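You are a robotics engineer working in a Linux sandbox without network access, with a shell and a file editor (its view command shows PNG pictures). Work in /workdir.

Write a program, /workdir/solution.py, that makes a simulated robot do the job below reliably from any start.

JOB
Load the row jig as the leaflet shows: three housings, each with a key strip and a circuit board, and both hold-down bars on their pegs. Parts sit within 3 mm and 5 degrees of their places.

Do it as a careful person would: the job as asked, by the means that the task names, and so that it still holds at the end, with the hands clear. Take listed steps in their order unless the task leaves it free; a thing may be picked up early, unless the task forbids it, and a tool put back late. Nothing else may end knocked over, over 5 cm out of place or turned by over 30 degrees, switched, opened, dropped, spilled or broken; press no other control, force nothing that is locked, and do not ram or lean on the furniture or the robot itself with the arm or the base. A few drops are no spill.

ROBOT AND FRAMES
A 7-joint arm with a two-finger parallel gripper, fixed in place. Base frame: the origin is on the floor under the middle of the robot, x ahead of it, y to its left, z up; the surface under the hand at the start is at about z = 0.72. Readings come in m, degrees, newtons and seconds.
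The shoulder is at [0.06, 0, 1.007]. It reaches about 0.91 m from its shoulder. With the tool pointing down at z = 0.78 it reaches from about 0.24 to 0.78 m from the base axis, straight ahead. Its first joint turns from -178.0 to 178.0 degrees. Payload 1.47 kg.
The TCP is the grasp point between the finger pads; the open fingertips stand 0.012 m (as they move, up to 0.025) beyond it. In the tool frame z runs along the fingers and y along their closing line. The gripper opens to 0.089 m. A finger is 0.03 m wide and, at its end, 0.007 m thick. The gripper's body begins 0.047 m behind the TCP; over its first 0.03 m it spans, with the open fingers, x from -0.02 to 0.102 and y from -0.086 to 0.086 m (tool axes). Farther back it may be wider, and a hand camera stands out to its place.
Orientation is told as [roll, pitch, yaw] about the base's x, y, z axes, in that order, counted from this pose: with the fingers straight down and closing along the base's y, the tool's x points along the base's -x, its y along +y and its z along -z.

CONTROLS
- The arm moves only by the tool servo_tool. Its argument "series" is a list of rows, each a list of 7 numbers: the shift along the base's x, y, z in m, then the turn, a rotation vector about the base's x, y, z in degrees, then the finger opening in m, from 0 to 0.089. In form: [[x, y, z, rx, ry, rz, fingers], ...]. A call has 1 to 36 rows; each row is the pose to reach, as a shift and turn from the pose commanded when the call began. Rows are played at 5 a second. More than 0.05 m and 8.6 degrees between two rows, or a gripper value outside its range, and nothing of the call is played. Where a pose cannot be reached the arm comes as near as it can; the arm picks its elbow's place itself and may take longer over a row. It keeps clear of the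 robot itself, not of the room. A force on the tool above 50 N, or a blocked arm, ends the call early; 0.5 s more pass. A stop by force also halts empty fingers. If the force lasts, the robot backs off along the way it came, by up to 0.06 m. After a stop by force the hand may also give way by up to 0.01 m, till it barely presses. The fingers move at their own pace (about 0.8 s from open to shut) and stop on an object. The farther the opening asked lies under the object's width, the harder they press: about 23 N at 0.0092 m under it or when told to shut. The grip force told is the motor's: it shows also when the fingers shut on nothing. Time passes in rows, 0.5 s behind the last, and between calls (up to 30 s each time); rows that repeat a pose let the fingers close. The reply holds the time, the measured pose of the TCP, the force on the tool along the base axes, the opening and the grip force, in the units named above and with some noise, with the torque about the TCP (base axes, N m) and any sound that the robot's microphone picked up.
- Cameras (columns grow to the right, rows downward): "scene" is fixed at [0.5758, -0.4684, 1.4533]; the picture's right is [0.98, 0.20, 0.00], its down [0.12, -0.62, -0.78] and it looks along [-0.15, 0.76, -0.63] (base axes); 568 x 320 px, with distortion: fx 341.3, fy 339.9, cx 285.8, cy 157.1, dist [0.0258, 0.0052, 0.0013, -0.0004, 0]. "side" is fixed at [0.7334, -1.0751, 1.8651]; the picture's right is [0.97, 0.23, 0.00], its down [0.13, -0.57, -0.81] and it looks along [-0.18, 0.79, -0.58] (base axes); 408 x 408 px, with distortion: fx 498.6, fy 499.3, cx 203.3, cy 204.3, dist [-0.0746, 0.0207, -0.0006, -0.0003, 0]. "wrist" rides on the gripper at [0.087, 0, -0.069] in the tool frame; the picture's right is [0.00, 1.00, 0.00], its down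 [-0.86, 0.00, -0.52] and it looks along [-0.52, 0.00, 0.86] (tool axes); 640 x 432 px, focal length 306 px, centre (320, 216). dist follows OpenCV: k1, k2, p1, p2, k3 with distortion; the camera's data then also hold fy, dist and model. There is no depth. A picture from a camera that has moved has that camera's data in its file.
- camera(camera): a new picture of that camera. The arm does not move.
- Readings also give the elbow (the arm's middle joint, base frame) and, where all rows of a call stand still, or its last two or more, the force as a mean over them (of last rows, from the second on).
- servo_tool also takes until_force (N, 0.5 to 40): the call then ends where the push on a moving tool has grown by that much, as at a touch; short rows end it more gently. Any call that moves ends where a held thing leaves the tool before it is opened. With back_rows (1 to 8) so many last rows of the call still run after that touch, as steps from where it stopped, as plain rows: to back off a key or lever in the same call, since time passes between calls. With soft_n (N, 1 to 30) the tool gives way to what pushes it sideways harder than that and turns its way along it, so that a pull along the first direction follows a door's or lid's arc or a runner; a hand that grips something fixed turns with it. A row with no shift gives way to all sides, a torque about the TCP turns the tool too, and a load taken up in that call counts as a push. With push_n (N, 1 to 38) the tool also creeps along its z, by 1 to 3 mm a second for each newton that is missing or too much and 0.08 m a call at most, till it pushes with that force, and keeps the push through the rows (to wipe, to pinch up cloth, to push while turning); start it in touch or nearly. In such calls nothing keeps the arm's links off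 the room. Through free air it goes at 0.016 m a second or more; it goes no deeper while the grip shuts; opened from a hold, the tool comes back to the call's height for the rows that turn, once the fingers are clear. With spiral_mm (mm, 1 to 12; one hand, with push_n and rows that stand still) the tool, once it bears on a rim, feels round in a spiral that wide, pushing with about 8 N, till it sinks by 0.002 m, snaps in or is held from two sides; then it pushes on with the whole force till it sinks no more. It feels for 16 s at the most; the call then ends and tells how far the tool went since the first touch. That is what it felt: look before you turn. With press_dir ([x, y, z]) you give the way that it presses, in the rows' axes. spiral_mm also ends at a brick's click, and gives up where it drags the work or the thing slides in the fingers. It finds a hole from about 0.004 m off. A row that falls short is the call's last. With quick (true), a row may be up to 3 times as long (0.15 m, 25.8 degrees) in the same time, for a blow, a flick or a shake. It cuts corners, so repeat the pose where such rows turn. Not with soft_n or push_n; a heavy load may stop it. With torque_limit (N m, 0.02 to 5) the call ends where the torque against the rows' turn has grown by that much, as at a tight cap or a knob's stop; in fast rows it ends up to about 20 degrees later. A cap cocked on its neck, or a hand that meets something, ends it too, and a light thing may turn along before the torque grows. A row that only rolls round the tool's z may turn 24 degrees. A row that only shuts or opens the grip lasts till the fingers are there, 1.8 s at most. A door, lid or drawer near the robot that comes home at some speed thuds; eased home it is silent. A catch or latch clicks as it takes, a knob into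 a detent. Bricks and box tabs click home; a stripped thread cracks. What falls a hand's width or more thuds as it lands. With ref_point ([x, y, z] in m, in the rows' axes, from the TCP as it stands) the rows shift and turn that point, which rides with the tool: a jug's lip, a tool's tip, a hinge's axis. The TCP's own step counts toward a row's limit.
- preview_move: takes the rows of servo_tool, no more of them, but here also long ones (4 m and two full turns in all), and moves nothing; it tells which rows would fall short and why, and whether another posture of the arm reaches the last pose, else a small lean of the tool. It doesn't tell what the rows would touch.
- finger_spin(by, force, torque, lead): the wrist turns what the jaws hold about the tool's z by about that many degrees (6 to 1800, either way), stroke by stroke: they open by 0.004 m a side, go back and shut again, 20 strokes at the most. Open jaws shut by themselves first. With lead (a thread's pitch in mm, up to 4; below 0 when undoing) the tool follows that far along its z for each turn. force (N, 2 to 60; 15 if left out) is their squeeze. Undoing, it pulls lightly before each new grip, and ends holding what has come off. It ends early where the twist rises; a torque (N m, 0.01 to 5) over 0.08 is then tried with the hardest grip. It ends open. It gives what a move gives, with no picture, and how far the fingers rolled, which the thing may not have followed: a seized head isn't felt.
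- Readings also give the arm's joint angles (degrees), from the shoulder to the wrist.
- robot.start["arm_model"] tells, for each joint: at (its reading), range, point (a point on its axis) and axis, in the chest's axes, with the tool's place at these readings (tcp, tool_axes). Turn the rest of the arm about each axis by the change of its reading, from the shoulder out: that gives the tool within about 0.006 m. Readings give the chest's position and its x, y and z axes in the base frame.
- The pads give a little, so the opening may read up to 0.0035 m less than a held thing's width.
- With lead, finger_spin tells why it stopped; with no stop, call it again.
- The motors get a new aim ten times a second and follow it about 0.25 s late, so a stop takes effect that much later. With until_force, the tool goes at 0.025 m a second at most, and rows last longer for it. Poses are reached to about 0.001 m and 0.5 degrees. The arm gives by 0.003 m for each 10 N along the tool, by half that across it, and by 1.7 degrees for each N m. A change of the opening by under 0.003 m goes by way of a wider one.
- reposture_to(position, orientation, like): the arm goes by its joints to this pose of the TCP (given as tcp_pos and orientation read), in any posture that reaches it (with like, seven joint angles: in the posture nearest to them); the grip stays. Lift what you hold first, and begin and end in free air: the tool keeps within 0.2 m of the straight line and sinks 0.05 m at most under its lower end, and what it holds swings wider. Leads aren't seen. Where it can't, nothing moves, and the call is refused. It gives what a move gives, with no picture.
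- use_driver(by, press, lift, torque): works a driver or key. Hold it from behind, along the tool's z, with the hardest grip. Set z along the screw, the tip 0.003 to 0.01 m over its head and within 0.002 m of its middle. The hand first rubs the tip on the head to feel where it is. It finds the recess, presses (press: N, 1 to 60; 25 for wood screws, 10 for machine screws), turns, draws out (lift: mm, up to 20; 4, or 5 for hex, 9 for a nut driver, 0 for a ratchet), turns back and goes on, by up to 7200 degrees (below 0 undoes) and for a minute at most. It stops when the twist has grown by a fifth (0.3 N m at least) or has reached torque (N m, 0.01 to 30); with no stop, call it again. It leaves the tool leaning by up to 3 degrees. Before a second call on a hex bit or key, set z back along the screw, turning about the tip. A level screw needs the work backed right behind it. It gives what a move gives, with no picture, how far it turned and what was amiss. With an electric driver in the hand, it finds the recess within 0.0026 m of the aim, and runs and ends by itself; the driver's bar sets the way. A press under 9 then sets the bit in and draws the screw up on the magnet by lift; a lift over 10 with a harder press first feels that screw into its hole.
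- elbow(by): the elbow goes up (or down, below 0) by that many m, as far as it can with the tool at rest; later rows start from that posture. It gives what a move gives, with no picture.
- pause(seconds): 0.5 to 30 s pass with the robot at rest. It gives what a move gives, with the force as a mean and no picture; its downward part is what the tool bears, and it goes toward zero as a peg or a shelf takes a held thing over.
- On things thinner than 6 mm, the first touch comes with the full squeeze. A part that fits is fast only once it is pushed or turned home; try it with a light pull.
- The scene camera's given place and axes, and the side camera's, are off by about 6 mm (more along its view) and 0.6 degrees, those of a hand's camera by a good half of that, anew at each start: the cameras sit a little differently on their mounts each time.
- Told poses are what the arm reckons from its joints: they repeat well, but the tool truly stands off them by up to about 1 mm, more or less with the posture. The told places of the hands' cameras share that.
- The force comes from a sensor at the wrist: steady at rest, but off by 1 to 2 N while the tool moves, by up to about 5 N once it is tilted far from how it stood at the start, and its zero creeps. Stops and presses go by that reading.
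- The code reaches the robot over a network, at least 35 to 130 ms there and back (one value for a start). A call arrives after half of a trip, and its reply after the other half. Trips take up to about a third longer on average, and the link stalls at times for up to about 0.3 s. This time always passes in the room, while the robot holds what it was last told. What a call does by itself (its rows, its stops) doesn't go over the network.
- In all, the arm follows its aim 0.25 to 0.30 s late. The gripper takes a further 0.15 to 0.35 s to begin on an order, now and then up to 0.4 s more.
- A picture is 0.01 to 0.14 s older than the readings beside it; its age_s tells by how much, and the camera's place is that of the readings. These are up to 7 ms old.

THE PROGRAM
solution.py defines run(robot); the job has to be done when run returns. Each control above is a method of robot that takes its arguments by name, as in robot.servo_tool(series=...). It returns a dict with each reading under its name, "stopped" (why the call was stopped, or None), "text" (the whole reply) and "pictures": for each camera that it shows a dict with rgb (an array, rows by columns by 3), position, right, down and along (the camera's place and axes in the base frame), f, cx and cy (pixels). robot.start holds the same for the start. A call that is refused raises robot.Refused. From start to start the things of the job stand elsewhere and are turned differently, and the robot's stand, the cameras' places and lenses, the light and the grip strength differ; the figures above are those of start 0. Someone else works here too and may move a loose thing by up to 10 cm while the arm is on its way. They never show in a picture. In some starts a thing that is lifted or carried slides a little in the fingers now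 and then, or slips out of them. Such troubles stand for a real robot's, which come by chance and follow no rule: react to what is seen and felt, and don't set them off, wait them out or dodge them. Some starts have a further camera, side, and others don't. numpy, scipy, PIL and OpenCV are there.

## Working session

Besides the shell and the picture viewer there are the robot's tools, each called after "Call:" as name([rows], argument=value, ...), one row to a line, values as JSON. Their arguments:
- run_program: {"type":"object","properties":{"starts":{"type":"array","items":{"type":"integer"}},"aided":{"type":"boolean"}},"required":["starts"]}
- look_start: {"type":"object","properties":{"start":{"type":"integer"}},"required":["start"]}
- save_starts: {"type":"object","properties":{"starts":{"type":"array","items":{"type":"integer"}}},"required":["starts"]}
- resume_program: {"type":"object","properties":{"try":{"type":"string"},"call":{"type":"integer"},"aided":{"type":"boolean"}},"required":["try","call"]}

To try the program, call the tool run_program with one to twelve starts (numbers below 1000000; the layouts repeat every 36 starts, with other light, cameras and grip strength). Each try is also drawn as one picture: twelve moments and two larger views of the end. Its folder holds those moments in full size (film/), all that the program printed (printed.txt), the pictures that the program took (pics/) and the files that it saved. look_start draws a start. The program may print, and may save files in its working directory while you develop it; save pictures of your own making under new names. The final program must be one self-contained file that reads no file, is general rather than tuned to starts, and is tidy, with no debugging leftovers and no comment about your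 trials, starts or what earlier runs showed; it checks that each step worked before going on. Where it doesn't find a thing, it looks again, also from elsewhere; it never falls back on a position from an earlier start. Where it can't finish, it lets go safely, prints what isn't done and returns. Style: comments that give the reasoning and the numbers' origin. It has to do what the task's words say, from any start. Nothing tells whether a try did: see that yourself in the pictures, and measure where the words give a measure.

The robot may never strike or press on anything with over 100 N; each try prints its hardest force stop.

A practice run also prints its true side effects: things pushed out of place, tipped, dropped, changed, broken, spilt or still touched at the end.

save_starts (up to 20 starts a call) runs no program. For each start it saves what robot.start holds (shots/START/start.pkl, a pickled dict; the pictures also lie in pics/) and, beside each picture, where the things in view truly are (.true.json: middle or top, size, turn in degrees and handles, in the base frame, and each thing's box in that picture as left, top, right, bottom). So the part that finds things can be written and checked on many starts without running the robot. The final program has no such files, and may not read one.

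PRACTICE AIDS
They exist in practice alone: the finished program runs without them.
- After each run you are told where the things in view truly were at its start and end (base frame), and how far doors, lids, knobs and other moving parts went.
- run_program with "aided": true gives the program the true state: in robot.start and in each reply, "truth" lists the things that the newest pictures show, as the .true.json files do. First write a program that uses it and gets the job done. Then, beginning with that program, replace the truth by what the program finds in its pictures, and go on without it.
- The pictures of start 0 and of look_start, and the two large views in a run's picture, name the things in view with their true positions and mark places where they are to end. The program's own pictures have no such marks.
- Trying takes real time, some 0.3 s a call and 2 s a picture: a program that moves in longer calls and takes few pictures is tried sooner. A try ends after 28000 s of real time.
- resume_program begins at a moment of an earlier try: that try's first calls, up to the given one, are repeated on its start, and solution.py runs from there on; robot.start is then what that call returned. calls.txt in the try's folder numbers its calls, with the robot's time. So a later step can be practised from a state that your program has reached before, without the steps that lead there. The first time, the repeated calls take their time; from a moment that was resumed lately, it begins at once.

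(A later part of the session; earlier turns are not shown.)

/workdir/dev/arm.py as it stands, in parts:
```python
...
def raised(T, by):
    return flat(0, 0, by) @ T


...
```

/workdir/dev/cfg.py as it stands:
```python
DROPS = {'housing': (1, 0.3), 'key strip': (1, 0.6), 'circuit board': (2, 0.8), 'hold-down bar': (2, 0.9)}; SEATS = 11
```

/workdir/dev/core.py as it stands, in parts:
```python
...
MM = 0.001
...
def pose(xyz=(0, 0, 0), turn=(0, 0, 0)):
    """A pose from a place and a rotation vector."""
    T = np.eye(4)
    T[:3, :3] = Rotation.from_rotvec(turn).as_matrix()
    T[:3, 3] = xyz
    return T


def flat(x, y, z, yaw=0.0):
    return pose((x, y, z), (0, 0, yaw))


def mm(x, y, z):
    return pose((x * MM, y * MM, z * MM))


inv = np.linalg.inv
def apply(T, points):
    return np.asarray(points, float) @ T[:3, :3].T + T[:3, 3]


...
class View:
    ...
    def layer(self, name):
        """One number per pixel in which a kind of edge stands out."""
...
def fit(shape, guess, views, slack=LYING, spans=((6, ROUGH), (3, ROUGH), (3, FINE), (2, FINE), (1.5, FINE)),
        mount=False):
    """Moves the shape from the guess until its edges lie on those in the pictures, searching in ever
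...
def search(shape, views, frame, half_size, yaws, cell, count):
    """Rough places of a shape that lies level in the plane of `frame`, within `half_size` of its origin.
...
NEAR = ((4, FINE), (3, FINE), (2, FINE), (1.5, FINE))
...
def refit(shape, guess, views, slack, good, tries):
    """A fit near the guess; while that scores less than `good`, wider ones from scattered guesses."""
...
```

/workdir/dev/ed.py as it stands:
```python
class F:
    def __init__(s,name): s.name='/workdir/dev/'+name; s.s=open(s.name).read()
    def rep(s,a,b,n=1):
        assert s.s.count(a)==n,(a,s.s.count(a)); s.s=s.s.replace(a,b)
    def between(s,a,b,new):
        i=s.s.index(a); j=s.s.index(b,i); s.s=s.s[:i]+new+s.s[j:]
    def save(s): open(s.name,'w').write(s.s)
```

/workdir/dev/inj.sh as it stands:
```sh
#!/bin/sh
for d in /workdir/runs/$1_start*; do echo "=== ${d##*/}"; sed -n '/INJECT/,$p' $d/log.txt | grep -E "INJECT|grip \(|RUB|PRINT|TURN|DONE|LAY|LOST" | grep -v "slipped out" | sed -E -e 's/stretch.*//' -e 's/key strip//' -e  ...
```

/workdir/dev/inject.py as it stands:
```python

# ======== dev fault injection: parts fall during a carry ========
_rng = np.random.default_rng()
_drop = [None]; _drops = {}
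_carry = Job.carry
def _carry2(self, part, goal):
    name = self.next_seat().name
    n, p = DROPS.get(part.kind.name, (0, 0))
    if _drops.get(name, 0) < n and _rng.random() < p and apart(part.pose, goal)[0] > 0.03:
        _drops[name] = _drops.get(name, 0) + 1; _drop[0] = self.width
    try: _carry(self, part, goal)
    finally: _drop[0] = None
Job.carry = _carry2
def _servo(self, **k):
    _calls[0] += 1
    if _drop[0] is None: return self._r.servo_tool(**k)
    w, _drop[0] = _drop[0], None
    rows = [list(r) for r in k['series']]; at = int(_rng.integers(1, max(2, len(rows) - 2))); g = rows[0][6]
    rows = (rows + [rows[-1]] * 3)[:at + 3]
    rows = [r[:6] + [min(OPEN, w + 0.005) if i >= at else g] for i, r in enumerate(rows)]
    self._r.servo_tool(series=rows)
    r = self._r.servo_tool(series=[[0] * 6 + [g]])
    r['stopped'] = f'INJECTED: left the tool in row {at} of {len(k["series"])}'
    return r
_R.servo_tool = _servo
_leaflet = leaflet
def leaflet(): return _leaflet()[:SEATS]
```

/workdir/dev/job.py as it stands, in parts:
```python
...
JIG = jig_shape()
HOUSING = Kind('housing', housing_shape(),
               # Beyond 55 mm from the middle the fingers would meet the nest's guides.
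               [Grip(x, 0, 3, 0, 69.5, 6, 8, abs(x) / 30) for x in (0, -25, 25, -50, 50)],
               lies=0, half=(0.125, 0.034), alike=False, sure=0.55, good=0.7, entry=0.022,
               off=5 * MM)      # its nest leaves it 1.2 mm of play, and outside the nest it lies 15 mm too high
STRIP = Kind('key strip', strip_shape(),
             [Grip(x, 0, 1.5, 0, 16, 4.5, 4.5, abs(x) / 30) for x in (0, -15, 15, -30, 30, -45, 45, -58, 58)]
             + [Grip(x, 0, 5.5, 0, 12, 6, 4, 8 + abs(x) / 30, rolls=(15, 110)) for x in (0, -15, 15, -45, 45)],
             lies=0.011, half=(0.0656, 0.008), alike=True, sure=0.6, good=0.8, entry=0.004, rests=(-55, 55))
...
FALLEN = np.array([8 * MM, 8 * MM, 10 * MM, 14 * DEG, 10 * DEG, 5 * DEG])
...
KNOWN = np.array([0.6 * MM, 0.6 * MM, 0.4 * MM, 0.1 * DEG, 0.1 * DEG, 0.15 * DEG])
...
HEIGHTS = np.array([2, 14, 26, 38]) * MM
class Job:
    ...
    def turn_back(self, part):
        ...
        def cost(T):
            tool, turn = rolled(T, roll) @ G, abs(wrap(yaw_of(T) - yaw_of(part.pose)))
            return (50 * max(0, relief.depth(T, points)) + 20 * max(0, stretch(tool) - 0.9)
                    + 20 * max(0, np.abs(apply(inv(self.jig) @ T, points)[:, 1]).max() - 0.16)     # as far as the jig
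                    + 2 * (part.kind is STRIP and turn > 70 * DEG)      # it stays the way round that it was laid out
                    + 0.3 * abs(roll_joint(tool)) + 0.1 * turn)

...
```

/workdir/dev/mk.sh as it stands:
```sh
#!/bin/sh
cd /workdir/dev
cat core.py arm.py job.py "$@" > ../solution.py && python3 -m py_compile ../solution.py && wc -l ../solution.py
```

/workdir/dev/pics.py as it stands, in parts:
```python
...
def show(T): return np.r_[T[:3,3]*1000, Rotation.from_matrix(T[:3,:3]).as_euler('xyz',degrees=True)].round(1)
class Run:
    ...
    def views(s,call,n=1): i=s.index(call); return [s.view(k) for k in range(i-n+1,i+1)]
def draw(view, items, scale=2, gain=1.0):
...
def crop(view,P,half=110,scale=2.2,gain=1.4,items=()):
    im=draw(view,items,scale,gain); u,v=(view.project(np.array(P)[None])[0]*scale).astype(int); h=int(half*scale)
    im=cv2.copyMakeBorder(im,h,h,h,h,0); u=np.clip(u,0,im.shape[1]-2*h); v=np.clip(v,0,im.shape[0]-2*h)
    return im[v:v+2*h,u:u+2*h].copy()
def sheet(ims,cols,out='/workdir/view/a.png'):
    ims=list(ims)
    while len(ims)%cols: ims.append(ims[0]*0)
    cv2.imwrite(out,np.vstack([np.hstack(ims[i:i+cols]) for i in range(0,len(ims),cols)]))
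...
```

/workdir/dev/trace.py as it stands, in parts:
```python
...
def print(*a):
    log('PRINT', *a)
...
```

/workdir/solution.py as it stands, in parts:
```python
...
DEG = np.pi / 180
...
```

```bash
cd /workdir/dev; cat > e16.py <<'EOF'
from ed import F
f=F('job.py')
f.rep('''                    + 2 * (part.kind is STRIP and turn > 70 * DEG)      # it stays the way round that it was laid out
''','''                    + 2 * (part.kind is STRIP and T[:3, 0] @ self.jig[:3, 0] < 0.35)      # so it stays the same way round
''')
f.save()
EOF
python3 e16.py; for n in core arm job; do cp $n.py ${n}_v11.py; done; ./mk.sh; awk 'length>120' ../solution.py; ./mk.sh trace.py cfg.py inject.py
```

```text
1441 ../solution.py
                    + 2 * (part.kind is STRIP and T[:3, 0] @ self.jig[:3, 0] < 0.35)      # so it stays the same way round
1565 ../solution.py
```

Call:
run_program(starts=[2,9,13,22,29,34])

```text
start 2: the program ran to its end; ended at 896 s after 572 calls; force stops 0; side effects: none; picture: runs/067_start2/film.png
truly, at the start (base frame, m): control panel housing middle [0.124, 0.524, 0.735], turned -41.0 degrees; rubber key strip middle [0.66, 0.277, 0.735], turned -42.0 degrees; display circuit board middle [0.516, 0.121, 0.738], turned -44.0 degrees; control panel housing middle [0.191, 0.621, 0.735], turned -36.0 degrees; rubber key strip middle [0.685, 0.3, 0.735], turned -43.0 degrees; display circuit board middle [0.57, 0.178, 0.738], turned -42.0 degrees; control panel housing middle [0.287, 0.737, 0.735], turned -45.0 degrees; rubber key strip middle [0.709, 0.324, 0.735], turned -43.0 degrees; display circuit board middle [0.623, 0.235, 0.738], turned -44.0 degrees; hold-down bar middle [0.698, 0.138, 0.735], turned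 -44.0 degrees; hold-down bar middle [0.712, 0.069, 0.735], turned -51.0 degrees
truly, at the end (base frame, m): control panel housing middle [0.363, 0.334, 0.745], turned -45.0 degrees; rubber key strip middle [0.378, 0.349, 0.737], turned -45.0 degrees; display circuit board middle [0.489, 0.459, 0.747], turned -44.0 degrees; control panel housing middle [0.425, 0.396, 0.745], turned -45.0 degrees; rubber key strip middle [0.44, 0.41, 0.737], turned -45.0 degrees; display circuit board middle [0.363, 0.335, 0.747], turned -45.0 degrees; control panel housing middle [0.488, 0.458, 0.745], turned -45.0 degrees; rubber key strip middle [0.503, 0.473, 0.737], turned -45.0 degrees; display circuit board middle [0.427, 0.398, 0.747], turned -45.0 degrees; hold-down bar middle [0.358, 0.462, 0.765], turned -45.0 degrees; hold-down bar middle [0.49, 0.329, 0.765], turned -45.0 degrees; leaflet middle [0.636, 0.607, 0.853], turned -45.0 degrees; foam parts rest middle [0.604, 0.214, 0.727], turned -43.0 degrees
truly, parts that move: mailer left inner wall turns from 90 (shut) to 0 (open) degrees: 0 at the start, 0 to 0 on the way, 0 at the end; mailer left wall top turns from 90 (shut) to 0 (open) degrees: 0 at the start, 0 to 0 on the way, 0 at the end
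['[563] PRINT The jig is loaded.\n']

start 9: the program ran to its end; ended at 1078 s after 653 calls; force stops 0; side effects: none; picture: runs/067_start9/film.png
truly, at the start (base frame, m): control panel housing middle [0.142, 0.521, 0.735], turned -50.0 degrees; rubber key strip middle [0.663, 0.265, 0.735], turned -45.0 degrees; display circuit board middle [0.512, 0.116, 0.738], turned -47.0 degrees; control panel housing middle [0.201, 0.618, 0.735], turned -47.0 degrees; rubber key strip middle [0.688, 0.287, 0.735], turned -46.0 degrees; display circuit board middle [0.568, 0.17, 0.738], turned -44.0 degrees; control panel housing middle [0.335, 0.78, 0.735], turned 40.0 degrees; rubber key strip middle [0.713, 0.309, 0.735], turned -45.0 degrees; display circuit board middle [0.623, 0.225, 0.738], turned -46.0 degrees; hold-down bar middle [0.692, 0.142, 0.735], turned -45.0 degrees; hold-down bar middle [0.769, 0.051, 0.735], turned 108.0 degrees; foam parts rest middle [0.604, 0.204, 0.727], turned -45.0 degrees
truly, at the end (base frame, m): control panel housing middle [0.363, 0.334, 0.745], turned -45.0 degrees; rubber key strip middle [0.377, 0.35, 0.737], turned -45.0 degrees; display circuit board middle [0.489, 0.46, 0.747], turned -45.0 degrees; control panel housing middle [0.425, 0.397, 0.745], turned -45.0 degrees; rubber key strip middle [0.441, 0.411, 0.737], turned -45.0 degrees; display circuit board middle [0.362, 0.336, 0.747], turned -46.0 degrees; control panel housing middle [0.488, 0.459, 0.745], turned -45.0 degrees; rubber key strip middle [0.503, 0.474, 0.737], turned -46.0 degrees; display circuit board middle [0.425, 0.399, 0.747], turned -45.0 degrees; hold-down bar middle [0.358, 0.462, 0.765], turned -45.0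 degrees; hold-down bar middle [0.49, 0.329, 0.765], turned -45.0 degrees; leaflet middle [0.657, 0.578, 0.853], turned -43.0 degrees; foam parts rest middle [0.604, 0.204, 0.727], turned -45.0 degrees
truly, parts that move: mailer left inner wall turns from 90 (shut) to 0 (open) degrees: 0 at the start, 0 to 0 on the way, 0 at the end; mailer left wall top turns from 90 (shut) to 0 (open) degrees: 0 at the start, 0 to 0 on the way, 0 at the end
['[643] PRINT The jig is loaded.\n']

start 13: the program ran to its end; ended at 1229 s after 776 calls; force stops 0; side effects: none; picture: runs/067_start13/film.png
truly, at the start (base frame, m): control panel housing middle [0.048, 0.445, 0.735], turned -41.0 degrees; rubber key strip middle [0.596, 0.203, 0.735], turned -47.0 degrees; display circuit board middle [0.439, 0.059, 0.738], turned -49.0 degrees; control panel housing middle [0.12, 0.553, 0.735], turned -43.0 degrees; rubber key strip middle [0.622, 0.224, 0.735], turned -48.0 degrees; display circuit board middle [0.497, 0.112, 0.738], turned -46.0 degrees; control panel housing middle [0.221, 0.641, 0.735], turned -47.0 degrees; rubber key strip middle [0.648, 0.246, 0.735], turned -47.0 degrees; display circuit board middle [0.555, 0.165, 0.738], turned -48.0 degrees; hold-down bar middle [0.683, -0.047, 0.735], turned -30.0 degrees; hold-down bar middle [0.641, 0.058, 0.735], turned -54.0 degrees; foam parts rest middle [0.534, 0.145, 0.727], turned -48.0 degrees; leaflet middle [0.585, 0.515, 0.853], turned -45.0 degrees
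truly, at the end (base frame, m): control panel housing middle [0.292, 0.264, 0.745], turned -45.0 degrees; rubber key strip middle [0.307, 0.28, 0.737], turned -45.0 degrees; display circuit board middle [0.292, 0.266, 0.747], turned -45.0 degrees; control panel housing middle [0.355, 0.326, 0.745], turned -45.0 degrees; rubber key strip middle [0.37, 0.341, 0.737], turned -45.0 degrees; display circuit board middle [0.417, 0.391, 0.747], turned -45.0 degrees; control panel housing middle [0.416, 0.388, 0.745], turned -45.0 degrees; rubber key strip middle [0.431, 0.403, 0.737], turned -45.0 degrees; display circuit board middle [0.356, 0.327, 0.747], turned -45.0 degrees; hold-down bar middle [0.42, 0.259, 0.765], turned 135.0 degrees; hold-down bar middle [0.288, 0.392, 0.765], turned 135.0 degrees; leaflet middle [0.585, 0.515, 0.853], turned -45.0 degrees; foam parts rest middle [0.534, 0.145, 0.727], turned -48.0 degrees
truly, parts that move: mailer left inner wall turns from 90 (shut) to 0 (open) degrees: 0 at the start, 0 to 0 on the way, 0 at the end; mailer left wall top turns from 90 (shut) to 0 (open) degrees: 0 at the start, 0 to 0 on the way, 0 at the end
['[767] PRINT The jig is loaded.\n']

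start 22: the program ran to its end; ended at 789 s after 418 calls; force stops 0; side effects: row housing0 on the floor; picture: runs/067_start22/film.png
truly, at the start (base frame, m): control panel housing middle [0.316, 0.298, 0.735], turned 86.0 degrees; rubber key strip middle [0.529, -0.278, 0.735], turned -92.0 degrees; display circuit board middle [0.317, -0.27, 0.738], turned -93.0 degrees; control panel housing middle [0.44, 0.297, 0.735], turned -91.0 degrees; rubber key strip middle [0.562, -0.281, 0.735], turned -93.0 degrees; display circuit board middle [0.395, -0.273, 0.738], turned -91.0 degrees; control panel housing middle [0.554, 0.295, 0.735], turned 98.0 degrees; rubber key strip middle [0.596, -0.284, 0.735], turned -92.0 degrees; display circuit board middle [0.473, -0.276, 0.738], turned -93.0 degrees; hold-down bar middle [0.413, -0.399, 0.735], turned -91.0 degrees; hold-down bar middle [0.415, -0.528, 0.735], turned -79.0 degrees; leaflet middle [0.731, -0.012, 0.853], turned -90.0 degrees; foam parts rest middle [0.444, -0.276, 0.727], turned -92.0 degrees
truly, at the end (base frame, m): control panel housing middle [0.237, 0.144, 0.015], turned 112.0 degrees; rubber key strip middle [0.529, -0.278, 0.735], turned -92.0 degrees; display circuit board middle [0.317, -0.27, 0.738], turned -93.0 degrees; control panel housing middle [0.343, -0.02, 0.745], turned -90.0 degrees; rubber key strip middle [0.562, -0.281, 0.735], turned -93.0 degrees; display circuit board middle [0.395, -0.273, 0.738], turned -91.0 degrees; control panel housing middle [0.431, -0.02, 0.745], turned -90.0 degrees; rubber key strip middle [0.596, -0.284, 0.735], turned -92.0 degrees; display circuit board middle [0.473, -0.276, 0.738], turned -93.0 degrees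; hold-down bar middle [0.413, -0.399, 0.735], turned -91.0 degrees; hold-down bar middle [0.415, -0.528, 0.735], turned -79.0 degrees; relay carton middle [0.5, -0.638, 0.73], turned -86.0 degrees; leaflet middle [0.739, -0.565, 0.853], turned -90.0 degrees; key carton middle [0.355, -0.645, 0.728], turned -2.0 degrees; mailer left inner wall middle [0.39, -0.746, 0.721], turned to 0.0 degrees (shut 90.0, open 0.0); mailer left wall top middle [0.39, -0.78, 0.721], turned to 0.0 degrees (shut 90.0, open 0.0)
truly, parts that move: mailer left inner wall turns from 90 (shut) to 0 (open) degrees: 0 at the start, 0 to 0 on the way, 0 at the end; mailer left wall top turns from 90 (shut) to 0 (open) degrees: 0 at the start, 0 to 0 on the way, 0 at the end; mailer left outer wall turns from 90 (shut) to 0 (open) degrees: 0 at the start, 0 to 0 on the way, 0 at the end
['[417] PRINT Not in place: back housing, front key strip, middle key strip, back key strip, front circuit board, middle circuit board, back circuit board, left hold-down bar, right hold-down bar.\n']

start 29: the program ran to its end; ended at 1153 s after 726 calls; force stops 0; side effects: none; picture: runs/067_start29/film.png
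truly, at the start (base frame, m): control panel housing middle [0.084, 0.584, 0.735], turned -41.0 degrees; rubber key strip middle [0.632, 0.313, 0.735], turned -47.0 degrees; display circuit board middle [0.477, 0.167, 0.738], turned -48.0 degrees; control panel housing middle [0.165, 0.653, 0.735], turned -47.0 degrees; rubber key strip middle [0.658, 0.334, 0.735], turned -48.0 degrees; display circuit board middle [0.534, 0.22, 0.738], turned -46.0 degrees; control panel housing middle [0.318, 0.796, 0.735], turned 29.0 degrees; rubber key strip middle [0.684, 0.355, 0.735], turned -47.0 degrees; display circuit board middle [0.591, 0.273, 0.738], turned -48.0 degrees; hold-down bar middle [0.685, 0.136, 0.735], turned -29.0 degrees; hold-down bar middle [0.797, 0.072, 0.735], turned -42.0 degrees
truly, at the end (base frame, m): control panel housing middle [0.327, 0.37, 0.745], turned -45.0 degrees; rubber key strip middle [0.342, 0.385, 0.737], turned -45.0 degrees; display circuit board middle [0.329, 0.373, 0.747], turned -45.0 degrees; control panel housing middle [0.389, 0.432, 0.745], turned -45.0 degrees; rubber key strip middle [0.404, 0.448, 0.737], turned -46.0 degrees; display circuit board middle [0.451, 0.495, 0.747], turned -45.0 degrees; control panel housing middle [0.451, 0.494, 0.745], turned -45.0 degrees; rubber key strip middle [0.465, 0.509, 0.737], turned -45.0 degrees; display circuit board middle [0.389, 0.434, 0.747], turned -46.0 degrees; hold-down bar middle [0.501, 0.319, 0.737], turned 133.0 degrees; hold-down bar middle [0.797, 0.072, 0.735], turned -42.0 degrees; foam parts rest middle [0.575, 0.251, 0.727], turned -48.0 degrees; leaflet middle [0.609, 0.619, 0.853], turned -45.0 degrees
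truly, parts that move: mailer left inner wall turns from 90 (shut) to 0 (open) degrees: 0 at the start, 0 to 0 on the way, 0 at the end; mailer left wall top turns from 90 (shut) to 0 (open) degrees: 0 at the start, 0 to 0 on the way, 0 at the end
['[718] PRINT Not in place: left hold-down bar, right hold-down bar.\n']

start 34: the program ran to its end; ended at 727 s after 412 calls; force stops 0; side effects: none; picture: runs/067_start34/film.png
truly, at the start (base frame, m): control panel housing middle [0.014, 0.572, 0.735], turned -36.0 degrees; rubber key strip middle [0.569, 0.315, 0.735], turned -44.0 degrees; display circuit board middle [0.42, 0.164, 0.738], turned -46.0 degrees; control panel housing middle [0.101, 0.655, 0.735], turned -49.0 degrees; rubber key strip middle [0.594, 0.337, 0.735], turned -46.0 degrees; display circuit board middle [0.475, 0.219, 0.738], turned -44.0 degrees; control panel housing middle [0.177, 0.75, 0.735], turned -39.0 degrees; rubber key strip middle [0.62, 0.359, 0.735], turned -45.0 degrees; display circuit board middle [0.53, 0.274, 0.738], turned -46.0 degrees; hold-down bar middle [0.59, 0.141, 0.735], turned -45.0 degrees; hold-down bar middle [0.705, 0.068, 0.735], turned -53.0 degrees; foam parts rest middle [0.511, 0.253, 0.727], turned -45.0 degrees
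truly, at the end (base frame, m): control panel housing middle [0.382, 0.493, 0.745], turned -45.0 degrees; rubber key strip middle [0.271, 0.384, 0.737], turned -45.0 degrees; display circuit board middle [0.42, 0.164, 0.738], turned -46.0 degrees; control panel housing middle [0.257, 0.37, 0.745], turned -45.0 degrees; rubber key strip middle [0.334, 0.446, 0.737], turned -45.0 degrees; display circuit board middle [0.475, 0.219, 0.738], turned -44.0 degrees; control panel housing middle [0.319, 0.431, 0.745], turned -45.0 degrees; rubber key strip middle [0.487, 0.386, 0.753], turned -43.0 degrees; display circuit board middle [0.53, 0.272, 0.738], turned -43.0 degrees; hold-down bar middle [0.59, 0.141, 0.735], turned -45.0 degrees; hold-down bar middle [0.705, 0.068, 0.735], turned -53.0 degrees; leaflet middle [0.532, 0.627, 0.853], turned -45.0 degrees; foam parts rest middle [0.511, 0.253, 0.727], turned -45.0 degrees
truly, parts that move: mailer left inner wall turns from 90 (shut) to 0 (open) degrees: 0 at the start, 0 to 0 on the way, 0 at the end; mailer left wall top turns from 90 (shut) to 0 (open) degrees: 0 at the start, 0 to 0 on the way, 0 at the end
['[409] PRINT Not in place: back key strip, front circuit board, middle circuit board, back circuit board, left hold-down bar, right hold-down bar.\n']
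```

```bash
cd /workdir/runs; f() { grep -E "INJ|grip \(|RUB|PRINT|TURN|DONE|LAY|LOST|scan|DRAW|drawn|sweep" $1/log.txt | sed -E -e 's/stretch.*//' -e 's/ F \[.*//' | cut -c1-170; }; echo == 22; f 067_start22 | sed -n '6,32p'; echo == 29;  f 067_start29 | sed -n '/DONE back circuit/,$p' | head -50; echo == 34; f 067_start34 | sed -n '/DONE middle key/,$p' | head -40
```

```text
== 22
[26]   grip (-317.6 -115.3 0.1 0.3 0.0 176.1) (0, 0, 3)   0.0 0.0 21.6 0.0 -0.0 180.0 short 0.0 
[35]     STOP INJECTED: left the tool in row 2 of 33
[35] PRINT front housing: it slipped out of the fingers
[42]   scan housing cpu 8.2 ['(-313.9 122.6 -0.4 1.6 0.3 -171.8)', '(-316.6 9.6 0.2 0.5 -0.0 -1.1)']
[50]   grip (-316.6 9.6 0.2 0.5 -0.0 -1.1) (0, 0, 3)   0.0 0.0 21.6 0.0 -0.0 -0.0 short 0.0 
[54] PRINT front housing: the hand does not get to it
[61]   scan housing cpu 8.7 ['(-313.9 122.6 -0.5 1.7 0.2 -171.7)', '(-316.7 9.7 0.1 0.6 -0.2 -1.1)']
[67]   grip (-316.7 9.7 0.1 0.6 -0.2 -1.1) (25, 0, 3)   25.0 0.0 21.6 0.0 -0.0 -0.0 short 0.0 
[70] PRINT front housing: the hand does not get to it
[77]   scan housing cpu 7.9 ['(-313.9 122.8 -0.6 1.7 0.2 -171.7)', '(-316.6 10.1 0.0 0.7 -0.1 -1.1)']
[83]   grip (-316.6 10.1 0.0 0.7 -0.1 -1.1) (-50, 0, 3)   -50.0 0.0 21.6 0.0 -0.0 -0.0 short 0.0 
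[86] PRINT front housing: the hand does not get to it
[93]   scan housing cpu 8.2 ['(-313.9 122.7 -0.5 1.6 0.2 -171.7)', '(-316.7 10.1 0.2 0.7 0.0 -1.1)']
[99]   grip (-316.7 10.1 0.2 0.7 0.0 -1.1) (50, 0, 3)   50.0 0.0 21.6 0.0 -0.0 -0.0 short 0.0 
[103] PRINT front housing: the fingers meet something
[110]   scan housing cpu 8.4 ['(-313.8 122.9 -0.7 1.5 0.4 -171.8)', '(-316.7 10.2 -0.1 0.5 -0.2 -1.1)']
[116]   grip (-316.7 10.2 -0.1 0.5 -0.2 -1.1) (-50, 0, 3)   -50.0 0.0 21.6 0.0 -0.0 180.0 short 0.0 
[124] PRINT front housing: the way is blocked
[139]   scan housing cpu 3.2 ['(-313.8 122.9 -0.7 1.5 0.4 -171.8)', '(-221.0 -157.1 15.7 -0.2 7.0 -179.6)', '(-224.7 -86.8 16.2 0.2 -7.3 0.7)']
[146]   grip (-224.7 -86.8 16.2 0.2 -7.3 0.7) (0, 0, 3)   0.0 0.0 21.6 0.0 -0.0 -0.0 short 8.0 
[247] PRINT front housing: it slipped out of the fingers
[254]   scan housing cpu 5.9 ['(-313.8 122.9 -0.7 1.5 0.4 -171.8)', '(-221.0 -157.1 15.7 -0.2 7.0 -179.6)', '(65.0 -69.0 20.6 -0.1 -4.9 3.4)']
[260]   grip (65.0 -69.0 20.6 -0.1 -4.9 3.4) (0, 0, 3)   0.0 0.0 21.6 0.0 -0.0 180.0 short 0.0 
[285] DONE front housing -0.5 0.9 -0.1 0.3 0.1 -0.1
[285]   grip (-221.0 -157.1 15.7 -0.2 7.0 -179.6) (0, 0, 3)   0.0 0.0 21.6 0.0 -0.0 180.0 short 0.0 
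[292] PRINT middle housing: it is not where it was
[299]   scan housing cpu 5.2 ['(-313.8 122.9 -0.7 1.5 0.4 -171.8)']
== 29
[443] DONE back circuit board -0.1 -0.6 0.1 0.2 0.1 -0.0
[449]   grip (417.8 -0.6 -0.2 -0.1 0.1 105.9) (0, 0, 11.5)   0.0 0.0 36.5 0.0 -0.0 180.0 short 0.0 
[456] PRINT left hold-down bar: it slipped out of the fingers
[464]   scan hold-down bar cpu 2.9 ['(542.9 33.9 0.1 0.2 -0.0 93.5)', '(418.2 0.2 -0.1 -0.1 0.0 105.9)']
[470]   grip (418.2 0.2 -0.1 -0.1 0.0 105.9) (0, 0, 11.5)   4.3 0.0 38.7 0.0 -10.0 180.0 short 0.0 
[478]     STOP INJECTED: left the tool in row 8 of 19
[478] PRINT left hold-down bar: it slipped out of the fingers
[484]   scan hold-down bar cpu 3.7 ['(542.9 33.9 0.1 0.2 -0.0 93.5)', '(180.3 9.9 21.8 6.5 -2.8 110.5)']
[490]   grip (180.3 9.9 21.8 6.5 -2.8 110.5) (0, 0, 11.5)   0.0 0.0 36.5 0.0 -0.0 180.0 short 0.0 
[498]     STOP INJECTED: left the tool in row 5 of 14
[498] PRINT left hold-down bar: it slipped out of the fingers
[504]   scan hold-down bar cpu 6.4 ['(542.9 33.9 0.1 0.2 -0.0 93.5)', '(151.3 -2.6 27.8 157.9 -3.3 91.3)']
[510]   grip (151.3 -2.6 27.8 157.9 -3.3 91.3) (44, 0, 5)  (15, 180) 50.8 8.5 -11.7 151.4 17.7 170.6 short 4.9 
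[512] PRINT left hold-down bar: it is not where it was
[518]   scan hold-down bar cpu 2.0 ['(542.9 33.9 0.1 0.2 -0.0 93.5)', '(152.6 3.5 25.6 177.0 -1.9 90.1)']
[524]   grip (152.6 3.5 25.6 177.0 -1.9 90.1) (0, 0, 5)  (110, 180) 0.0 1.0 -14.9 177.0 0.0 -180.0 short 5.0 
[528] PRINT left hold-down bar: the fingers meet something
[535]   scan hold-down bar cpu 3.3 ['(542.9 33.9 0.1 0.2 -0.0 93.5)', '(152.6 4.6 25.0 172.8 -2.1 90.1)']
[541]   grip (152.6 4.6 25.0 172.8 -2.1 90.1) (0, 0, 5)  (110, 180) 0.0 4.2 -14.5 167.8 0.0 180.0 short 5.0 
[545] PRINT left hold-down bar: the fingers meet something
[552]   scan hold-down bar cpu 3.1 ['(542.9 33.9 0.1 0.2 -0.0 93.5)', '(152.6 2.1 25.6 179.2 -1.2 90.1)']
[558]   grip (152.6 2.1 25.6 179.2 -1.2 90.1) (0, 0, 5)  (110, 180) 0.0 0.3 -15.0 179.2 0.0 180.0 short 5.0 
[562] PRINT left hold-down bar: the fingers meet something
[569]   scan hold-down bar cpu 4.5 ['(542.9 33.9 0.1 0.2 -0.0 93.5)', '(152.5 2.5 24.6 172.8 -2.0 90.1)']
[575]   grip (152.5 2.5 24.6 172.8 -2.0 90.1) (44, 0, 5)  (15, 180) 44.0 2.5 -14.8 172.8 0.0 180.0 short 5.0 
[579] PRINT left hold-down bar: the fingers meet something
[586]   scan hold-down bar cpu 4.4 ['(542.9 33.9 0.1 0.2 -0.0 93.5)', '(152.4 4.7 24.9 173.2 -1.9 90.1)']
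[592]   grip (152.4 4.7 24.9 173.2 -1.9 90.1) (0, 0, 5)  (110, 180) 3.5 2.3 -14.5 173.1 9.9 178.8 short 5.0 
[596] PRINT left hold-down bar: the fingers meet something
[603]   scan hold-down bar cpu 3.0 ['(542.9 33.9 0.1 0.2 -0.0 93.5)', '(152.6 2.2 25.5 177.8 -1.3 90.1)']
[609]   grip (152.6 2.2 25.5 177.8 -1.3 90.1) (44, 0, 5)  (15, 180) 40.5 0.8 -14.6 177.8 -10.0 -179.6 short 5.0 
[613] PRINT left hold-down bar: the fingers meet something
[621]   scan hold-down bar cpu 3.4 ['(542.9 33.9 0.1 0.2 -0.0 93.5)', '(152.6 -1.8 25.1 173.2 -2.0 90.1)']
[627]   grip (152.6 -1.8 25.1 173.2 -2.0 90.1) (-44, 0, 5)  (15, 180) -54.0 2.0 -12.2 172.2 -29.8 -176.1 short 5.0 
[630] PRINT left hold-down bar: the hand does not get to it
[640]   scan hold-down bar cpu 4.6 ['(542.9 33.9 0.1 0.2 -0.0 93.5)', '(148.6 -0.9 27.8 135.7 -2.0 90.1)']
[646]   grip (148.6 -0.9 27.8 135.7 -2.0 90.1) (44, 0, 5)  (15, 180) 50.8 13.1 -8.4 133.9 14.2 165.7 short 4.7 
[650] PRINT left hold-down bar: the fingers meet something
[657]   scan hold-down bar cpu 4.8 ['(542.9 33.9 0.1 0.2 -0.0 93.5)', '(152.6 3.7 25.3 178.5 -1.9 90.1)']
[663]   grip (152.6 3.7 25.3 178.5 -1.9 90.1) (0, 0, 5)  (110, 180) -3.5 0.5 -14.7 178.5 -10.0 -179.7 short 5.0 
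[667] PRINT left hold-down bar: the fingers meet something
[674]   scan hold-down bar cpu 5.1 ['(542.9 33.9 0.1 0.2 -0.0 93.5)', '(152.5 3.3 25.9 179.4 -1.7 90.1)']
[680]   grip (152.5 3.3 25.9 179.4 -1.7 90.1) (0, 0, 5)  (110, 180) 0.0 -1.5 -14.9 -175.6 0.0 -180.0 short 5.0 
[684] PRINT left hold-down bar: the hand does not get to it
[691]   scan hold-down bar cpu 3.5 ['(542.9 33.9 0.1 0.2 -0.0 93.5)', '(152.5 4.5 25.4 172.6 -2.0 90.1)']
[697]   grip (152.5 4.5 25.4 172.6 -2.0 90.1) (44, 0, 5)  (15, 180) 40.5 2.5 -14.5 172.5 -9.9 -178.7 short 5.0 
[701] PRINT left hold-down bar: the fingers meet something
[708]   scan hold-down bar cpu 4.5 ['(542.9 33.9 0.1 0.2 -0.0 93.5)', '(152.4 -2.7 24.8 172.6 -2.0 90.1)']
[714]   grip (152.4 -2.7 24.8 172.6 -2.0 90.1) (0, 0, 5)  (110, 180) 0.0 2.6 -14.8 172.6 0.0 180.0 short 5.0 
[717] PRINT left hold-down bar: the hand does not get to it
== 34
[312] DONE middle key strip -0.3 -0.3 -0.9 1.5 -0.1 0.0
[312]   grip (263.6 161.8 10.7 3.3 -0.5 0.2) (0, 0, 1.5)   0.0 0.0 26.5 0.0 -0.0 -0.0 short 0.0 
[320]     STOP INJECTED: left the tool in row 5 of 13
[320] PRINT back key strip: it slipped out of the fingers
[327]   scan key strip cpu 3.3 []
[327] sweep True
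[352]   scan key strip cpu 14.2 []
[352] sweep True
[376]   scan key strip cpu 14.0 []
[376] sweep True
[402]   scan key strip cpu 20.7 []
[409] PRINT Not in place: back key strip, front circuit board, middle circuit board, back circuit board, left hold-down bar, right hold-down bar.
```

```bash
cd /workdir/dev; sed -n '/^\[26\]/,/^\[54\]/p' ../runs/067_start22/log.txt | cut -c1-190 | head -24;  sed -n '/^\[146\]/,/^\[247\]/p' ../runs/067_start22/log.txt | cut -c1-150 | head -14; cat > a67.py <<'EOF'
from pics import *
ims=[]
def add(run,calls,s=0.8):
    r=Run(run)
    for c in calls:
        v=r.views(c)[0]; im=draw(v,[],s,1.3); cv2.putText(im,f'{run}:{c}',(5,15),0,0.5,(0,255,255),1); ims.append(im)
add('067_start22',(28,33,38,40,42,52))
add('067_start29',(500,516,526))
add('067_start34',(323,325,327))
sheet(ims,3)
EOF
python3 a67.py
```

```text
[26]   scan housing cpu 5.2 ['(-313.7 122.8 -0.0 0.6 0.2 -171.7)', '(-317.6 -115.3 0.1 0.3 0.0 176.1)', '(-316.3 9.3 0.5 -0.3 0.1 -1.1)']
[26]   scan key strip cpu 3.4 ['(257.6 98.0 10.5 0.4 -0.3 178.3)', '(261.0 131.3 10.4 1.5 -0.0 177.2)', '(264.4 165.2 11.1 -3.4 -1.2 178.7)', '(-323.8 142.4 7.1 -54.4 -1.3 8.0)']
[26]   scan circuit board cpu 4.0 ['(256.5 41.8 16.3 1.4 -0.1 -3.0)', '(253.7 -36.1 16.7 -1.4 -0.1 -1.0)', '(250.8 -113.8 16.9 -1.0 -0.3 -3.1)']
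[26]   scan hold-down bar cpu 1.4 ['(379.7 -17.5 -0.9 0.0 0.1 89.5)', '(507.9 -15.4 -0.3 -0.4 0.1 100.7)']
[26] FILL front housing t 46.7
[26]   grip (-317.6 -115.3 0.1 0.3 0.0 176.1) (0, 0, 3)   0.0 0.0 21.6 0.0 -0.0 180.0 short 0.0 stretch 0.489
[27]     elbow J3 -77.9 -> -31.2 None
[29]       fit 0.87 seen 0.89 (-318.0 -114.7 0.3 0.3 0.1 176.0) d 0.5 -0.6 0.2 -0.0 0.1 -0.0
[34]     watch True (-317.6 -113.2 20.3 0.2 0.5 176.2) slide 0.2 -0.2 -0.6 -0.0 -0.0 -0.0 g 0.0692 J3,7 [-1.9, -37.2]
[35]     STOP INJECTED: left the tool in row 2 of 33 F [0.0, 0.1, -0.3] g 0.0576 J [47.1, 18.3, -9.0, 127.9, 4.7, 34.5, -44.0]
[35] PRINT front housing: it slipped out of the fingers
[35] FILL front housing t 80.4
[35]   recheck housing (-309.6 -0.0 39.6 0.1 0.3 168.6)
[42]       fit 0.19 seen 2.35 (-311.8 -1.4 41.7 2.2 0.1 170.5) d 1.8 1.8 2.1 2.1 -0.2 1.9
[42]   scan housing cpu 8.2 ['(-313.9 122.6 -0.4 1.6 0.3 -171.8)', '(-316.6 9.6 0.2 0.5 -0.0 -1.1)']
[42]   inspect  
[45]     elbow J3 -44.7 -> -44.7 None
[48]     elbow J3 -41.2 -> -41.2 None
[50]   inspect  
[50]   grip (-316.6 9.6 0.2 0.5 -0.0 -1.1) (0, 0, 3)   0.0 0.0 21.6 0.0 -0.0 -0.0 short 0.0 stretch 0.624
[51]     elbow J3 -35.6 -> -17.7 None
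[53]       fit 0.70 seen 0.89 (-316.9 9.9 0.0 0.5 -0.0 -1.2) d -0.3 0.3 -0.2 -0.0 -0.0 -0.0
[54]     STOP stopped in row 2: the force on the tool changed by as much as was aske F [-0.1, -0.2, 1.4] g 0.082 J [32.4, 22.2, 5.4, 126.0, -4.6, 31.8, -47.2]
[146]   inspect  
[146]   grip (-224.7 -86.8 16.2 0.2 -7.3 0.7) (0, 0, 3)   0.0 0.0 21.6 0.0 -0.0 -0.0 short 8.0 stretch 0.453
[148]       fit 0.81 seen 0.88 (-224.6 -86.8 16.1 0.2 -7.3 0.7) d 0.0 -0.0 -0.1 0.0 -0.0 -0.0
[153]     watch True (-225.0 -85.7 35.2 -0.3 -7.6 0.7) slide -0.5 0.9 -0.1 -0.7 -0.2 -0.2 g 0.072 J3,7 [39.5, -41.4]
[155]     watch True (-0.1 -87.7 58.5 -0.7 -0.1 0.2) slide -0.2 -0.3 0.2 -0.6 0.1 -0.0 g 0.0716 J3,7 [11.9, -100.2]
[156]     STOP stopped in row 3: the force on the tool changed by as much as was aske F [2.0, -0.7, 0.2] g 0.0696 J [-15.1, -15.9, 12.4, 166.9, 6.6, 2
[157]     watch True (0.7 -85.8 42.1 3.3 -0.9 -0.2) slide 0.1 0.2 -3.3 3.6 -0.3 -0.2 g 0.0696 J3,7 [12.4, -99.0]
[169]     watch True (1.0 -87.4 32.9 0.5 -0.4 0.3) slide 0.2 0.1 -0.1 0.2 -0.2 0.2 g 0.0696 J3,7 [12.0, -99.0]
[180]     watch True (0.4 -88.0 33.4 0.2 -0.9 0.3) slide 0.1 0.0 -0.0 0.2 -0.8 0.4 g 0.0696 J3,7 [11.7, -98.9]
[182]     watch True (0.2 -88.3 33.2 0.2 -0.9 0.3) slide 0.2 -0.0 -0.1 -0.1 -0.2 0.0 g 0.0696 J3,7 [11.5, -99.3]
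[194]     watch True (0.1 -87.7 32.7 0.2 -0.7 0.1) slide -0.1 0.0 0.0 0.2 -0.6 0.1 g 0.0696 J3,7 [10.8, -100.4]
[195]     STOP stopped in row 2: the force on the tool changed by as much as was aske F [1.1, -0.2, 0.2] g 0.0696 J [-14.9, -11.2, 10.8, 163.7, 7.0, 3
[196]     watch True (0.0 -87.5 32.6 0.1 -0.8 0.2) slide 0.0 -0.0 0.0 0.0 -0.1 0.0 g 0.0696 J3,7 [10.8, -100.3]
[208]     watch True (0.1 -88.1 33.6 0.3 -0.5 -0.0) slide 0.1 -0.0 0.1 0.1 -0.7 0.1 g 0.0696 J3,7 [9.8, -101.9]
```

View /workdir/view/a.png

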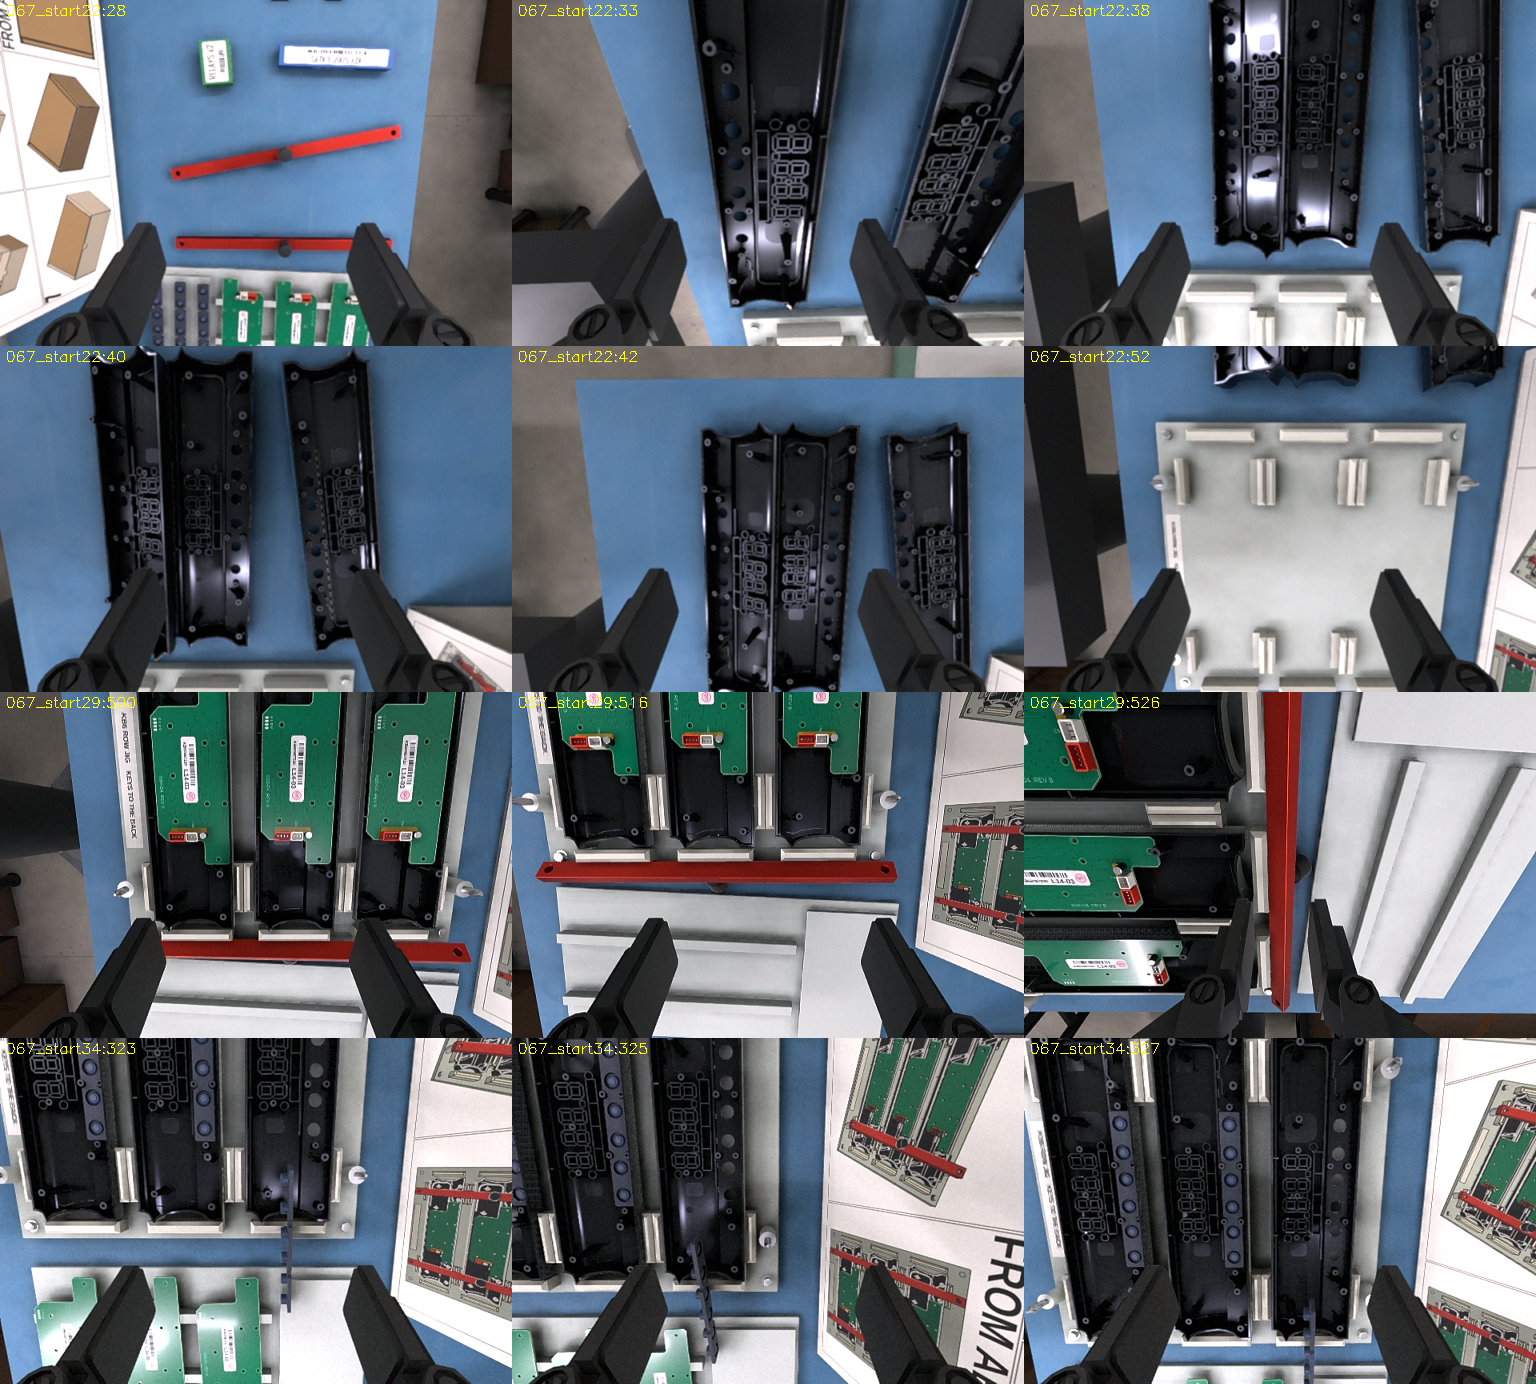

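```bash
cd /workdir/dev; cat > a67b.py <<'EOF'
from pics import *
import time
r=Run('067_start22')
print([c for c in r.calls if 30<c<120])
def corr(r,vs):
    seen=fit(JIG,r.J,vs,2*KNOWN,NEAR)
    if seen.score>0.6 and seen.seen>0.3*len(vs):
        for v in vs: v.camera=r.J@inv(seen.pose)@v.camera
    return vs
for call in (42,61):
    vs=corr(r,r.views(call,3))
    region=r.J@mm(-310,0,0)
    for z in HEIGHTS:
        print(z,[(round(float(s),2),show(inv(r.J)@T)[[0,1,2,5]].tolist()) for s,T in search(HOUSING.shape,vs,raised(region,z),(0.15,0.15),np.arange(0,180,2)*DEG,2*MM,5)])
    best=[]
    for roll in (-30,-20,-10,0,10,20,30):
      for y in (-60,-54,-48):
        for z in (5,12):
            f=refit(HOUSING.shape,r.J@mm(-314,y,z)@flat(0,0,0,179*DEG)@pose(turn=(roll*DEG,0,0)),vs,FALLEN,0.9,2)
            best.append((round(f.score,2),roll,y,z,show(inv(r.J)@f.pose).tolist()))
    for b in sorted(best)[::-1][:10]: print(b)
r=Run('067_start34'); vs=corr(r,r.views(327,3))
region=r.J@mm(170,90,0)
for z in HEIGHTS:
    print(z,[(round(float(s),2),show(inv(r.J)@T)[[0,1,2,5]].tolist()) for s,T in search(STRIP.shape,vs,raised(region,z),(0.15,0.15),np.arange(0,180,2)*DEG,2*MM,5)])
P=apply(r.J,np.array([150,86,33])*MM)
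ims=[crop(v,P,half=90,scale=2.8,gain=1.4) for v in vs]
for v in vs:
    w=copy.copy(v); w.rgb=np.repeat((v.layer('violet')[...,None]+15)*3,3,2); ims.append(crop(w,P,half=90,scale=2.8,gain=1))
sheet(ims,3)
print([ (show(inv(r.J)@s['parts'][-1][1]),s['what']) for s in r.t['states'] if s['call']==327][:1], [show(inv(r.J)@s['centre']) for s in r.t['states'] if s['call']==327 and s['what']=='scan'])
EOF
python3 a67b.py
```

```text
[34, 38, 40, 42, 44, 47, 50, 53, 57, 59, 61, 63, 65, 67, 69, 73, 75, 77, 79, 81, 83, 85, 89, 91, 93, 95, 97, 99, 101, 106, 108, 110, 112, 114, 116, 118]
0.002 [(0.52, [-316.0, 118.0, 2.0, 8.0]), (0.47, [-316.0, -50.0, 2.0, 178.0]), (0.45, [-318.0, 10.0, 2.0, -0.0]), (0.26, [-196.0, 60.0, 2.0, 90.0]), (0.25, [-408.0, 46.0, 2.0, 90.0])]
0.014 [(0.44, [-320.0, -50.0, 14.0, 178.0]), (0.43, [-324.0, 10.0, 14.0, -0.0]), (0.42, [-322.0, 110.0, 14.0, 6.0]), (0.27, [-406.0, 46.0, 14.0, 90.0]), (0.24, [-186.0, 12.0, 14.0, 92.0])]
0.026000000000000002 [(0.39, [-326.0, -46.0, 26.0, 178.0]), (0.35, [-330.0, 12.0, 26.0, 178.0]), (0.31, [-314.0, 112.0, 26.0, 8.0]), (0.23, [-406.0, 50.0, 26.0, 90.0]), (0.22, [-194.0, 36.0, 26.0, 90.0])]
0.038 [(0.34, [-330.0, -44.0, 38.0, 178.0]), (0.26, [-310.0, 8.0, 38.0, -0.0]), (0.25, [-322.0, 116.0, 38.0, 8.0]), (0.22, [-402.0, 50.0, 38.0, 90.0]), (0.19, [-214.0, 46.0, 38.0, 88.0])]
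(0.85, 30, -60, 5, [-314.2, -50.5, 8.1, -21.8, -0.1, 178.8])
(0.85, 10, -54, 12, [-314.2, -50.5, 8.1, -21.8, -0.1, 178.8])
(0.85, 10, -60, 12, [-314.2, -50.5, 8.1, -21.8, -0.1, 178.8])
(0.85, 0, -48, 12, [-314.1, -50.5, 8.1, -21.8, -0.1, 178.7])
(0.85, 0, -60, 12, [-314.2, -50.5, 8.1, -21.8, -0.1, 178.8])
(0.85, -10, -48, 5, [-314.1, -50.5, 8.1, -21.8, -0.1, 178.8])
(0.85, -10, -54, 12, [-314.1, -50.5, 8.1, -21.8, -0.1, 178.8])
(0.85, -10, -54, 5, [-314.2, -50.5, 8.1, -21.8, -0.1, 178.8])
(0.85, -10, -60, 12, [-314.1, -50.5, 8.1, -21.8, -0.1, 178.8])
(0.85, -10, -60, 5, [-314.1, -50.5, 8.1, -21.8, -0.1, 178.8])
0.002 [(0.54, [-316.0, 120.0, 2.0, 8.0]), (0.49, [-318.0, 10.0, 2.0, -0.0]), (0.48, [-318.0, -50.0, 2.0, 178.0]), (0.27, [-196.0, 62.0, 2.0, 90.0]), (0.24, [-408.0, 46.0, 2.0, 90.0])]
0.014 [(0.46, [-326.0, 8.0, 14.0, -0.0]), (0.44, [-320.0, -48.0, 14.0, 178.0]), (0.42, [-324.0, 112.0, 14.0, 6.0]), (0.27, [-410.0, 44.0, 14.0, 92.0]), (0.22, [-206.0, 50.0, 14.0, 92.0])]
0.026000000000000002 [(0.39, [-326.0, -44.0, 26.0, 178.0]), (0.37, [-332.0, 12.0, 26.0, 178.0]), (0.31, [-304.0, 114.0, 26.0, 8.0]), (0.24, [-408.0, 50.0, 26.0, 90.0]), (0.22, [-192.0, 40.0, 26.0, 88.0])]
0.038 [(0.35, [-312.0, -42.0, 38.0, -0.0]), (0.31, [-312.0, 10.0, 38.0, -0.0]), (0.25, [-322.0, 118.0, 38.0, 8.0]), (0.21, [-404.0, 52.0, 38.0, 90.0]), (0.19, [-200.0, -96.0, 38.0, 92.0])]
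(0.85, -30, -48, 5, [-314.2, -50.6, 8.2, -21.8, -0.0, 178.8])
(0.84, 20, -54, 12, [-314.2, -50.6, 8.1, -21.7, -0.1, 178.8])
(0.84, 10, -54, 12, [-314.2, -50.6, 8.1, -21.7, -0.1, 178.8])
(0.84, 10, -54, 5, [-314.2, -50.6, 8.1, -21.7, -0.1, 178.8])
(0.84, 10, -60, 12, [-314.2, -50.6, 8.1, -21.7, -0.1, 178.8])
(0.84, 10, -60, 5, [-314.2, -50.6, 8.1, -21.7, -0.1, 178.8])
(0.84, 0, -48, 12, [-314.2, -50.6, 8.1, -21.7, -0.1, 178.8])
(0.84, 0, -54, 12, [-314.2, -50.6, 8.2, -21.7, -0.1, 178.8])
(0.84, 0, -54, 5, [-314.2, -50.6, 8.1, -21.7, -0.1, 178.8])
(0.84, 0, -60, 12, [-314.2, -50.6, 8.2, -21.7, -0.1, 178.8])
0.002 [(0.39, [20.0, 16.0, 2.0, 0.0]), (0.28, [86.0, 20.0, 2.0, 4.0]), (0.23, [186.0, -12.0, 2.0, 90.0]), (0.22, [244.0, -4.0, 2.0, 0.0]), (0.21, [160.0, 88.0, 2.0, 178.0])]
0.014 [(0.47, [20.0, 20.0, 14.0, 0.0]), (0.31, [86.0, 22.0, 14.0, 2.0]), (0.26, [160.0, 86.0, 14.0, 0.0]), (0.21, [228.0, 82.0, 14.0, 174.0]), (0.21, [268.0, -0.0, 14.0, 0.0])]
0.026000000000000002 [(0.49, [20.0, -60.0, 26.0, 0.0]), (0.43, [20.0, 24.0, 26.0, 0.0]), (0.28, [86.0, 26.0, 26.0, 2.0]), (0.27, [160.0, 86.0, 26.0, 0.0]), (0.27, [86.0, -58.0, 26.0, 2.0])]
0.038 [(0.51, [20.0, -52.1, 38.0, 0.0]), (0.33, [52.0, 25.9, 38.0, 2.0]), (0.27, [86.0, -50.1, 38.0, 2.0]), (0.23, [136.0, 85.9, 38.0, 4.0]), (0.2, [202.0, 81.9, 38.0, 172.0])]
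[(array([72. , 88.8, 43.3, -0.1,  0.1, -0.2]), 'scan')] [array([72. , 88.8, 43.3, -0.1,  0.1, -0.2])]
```

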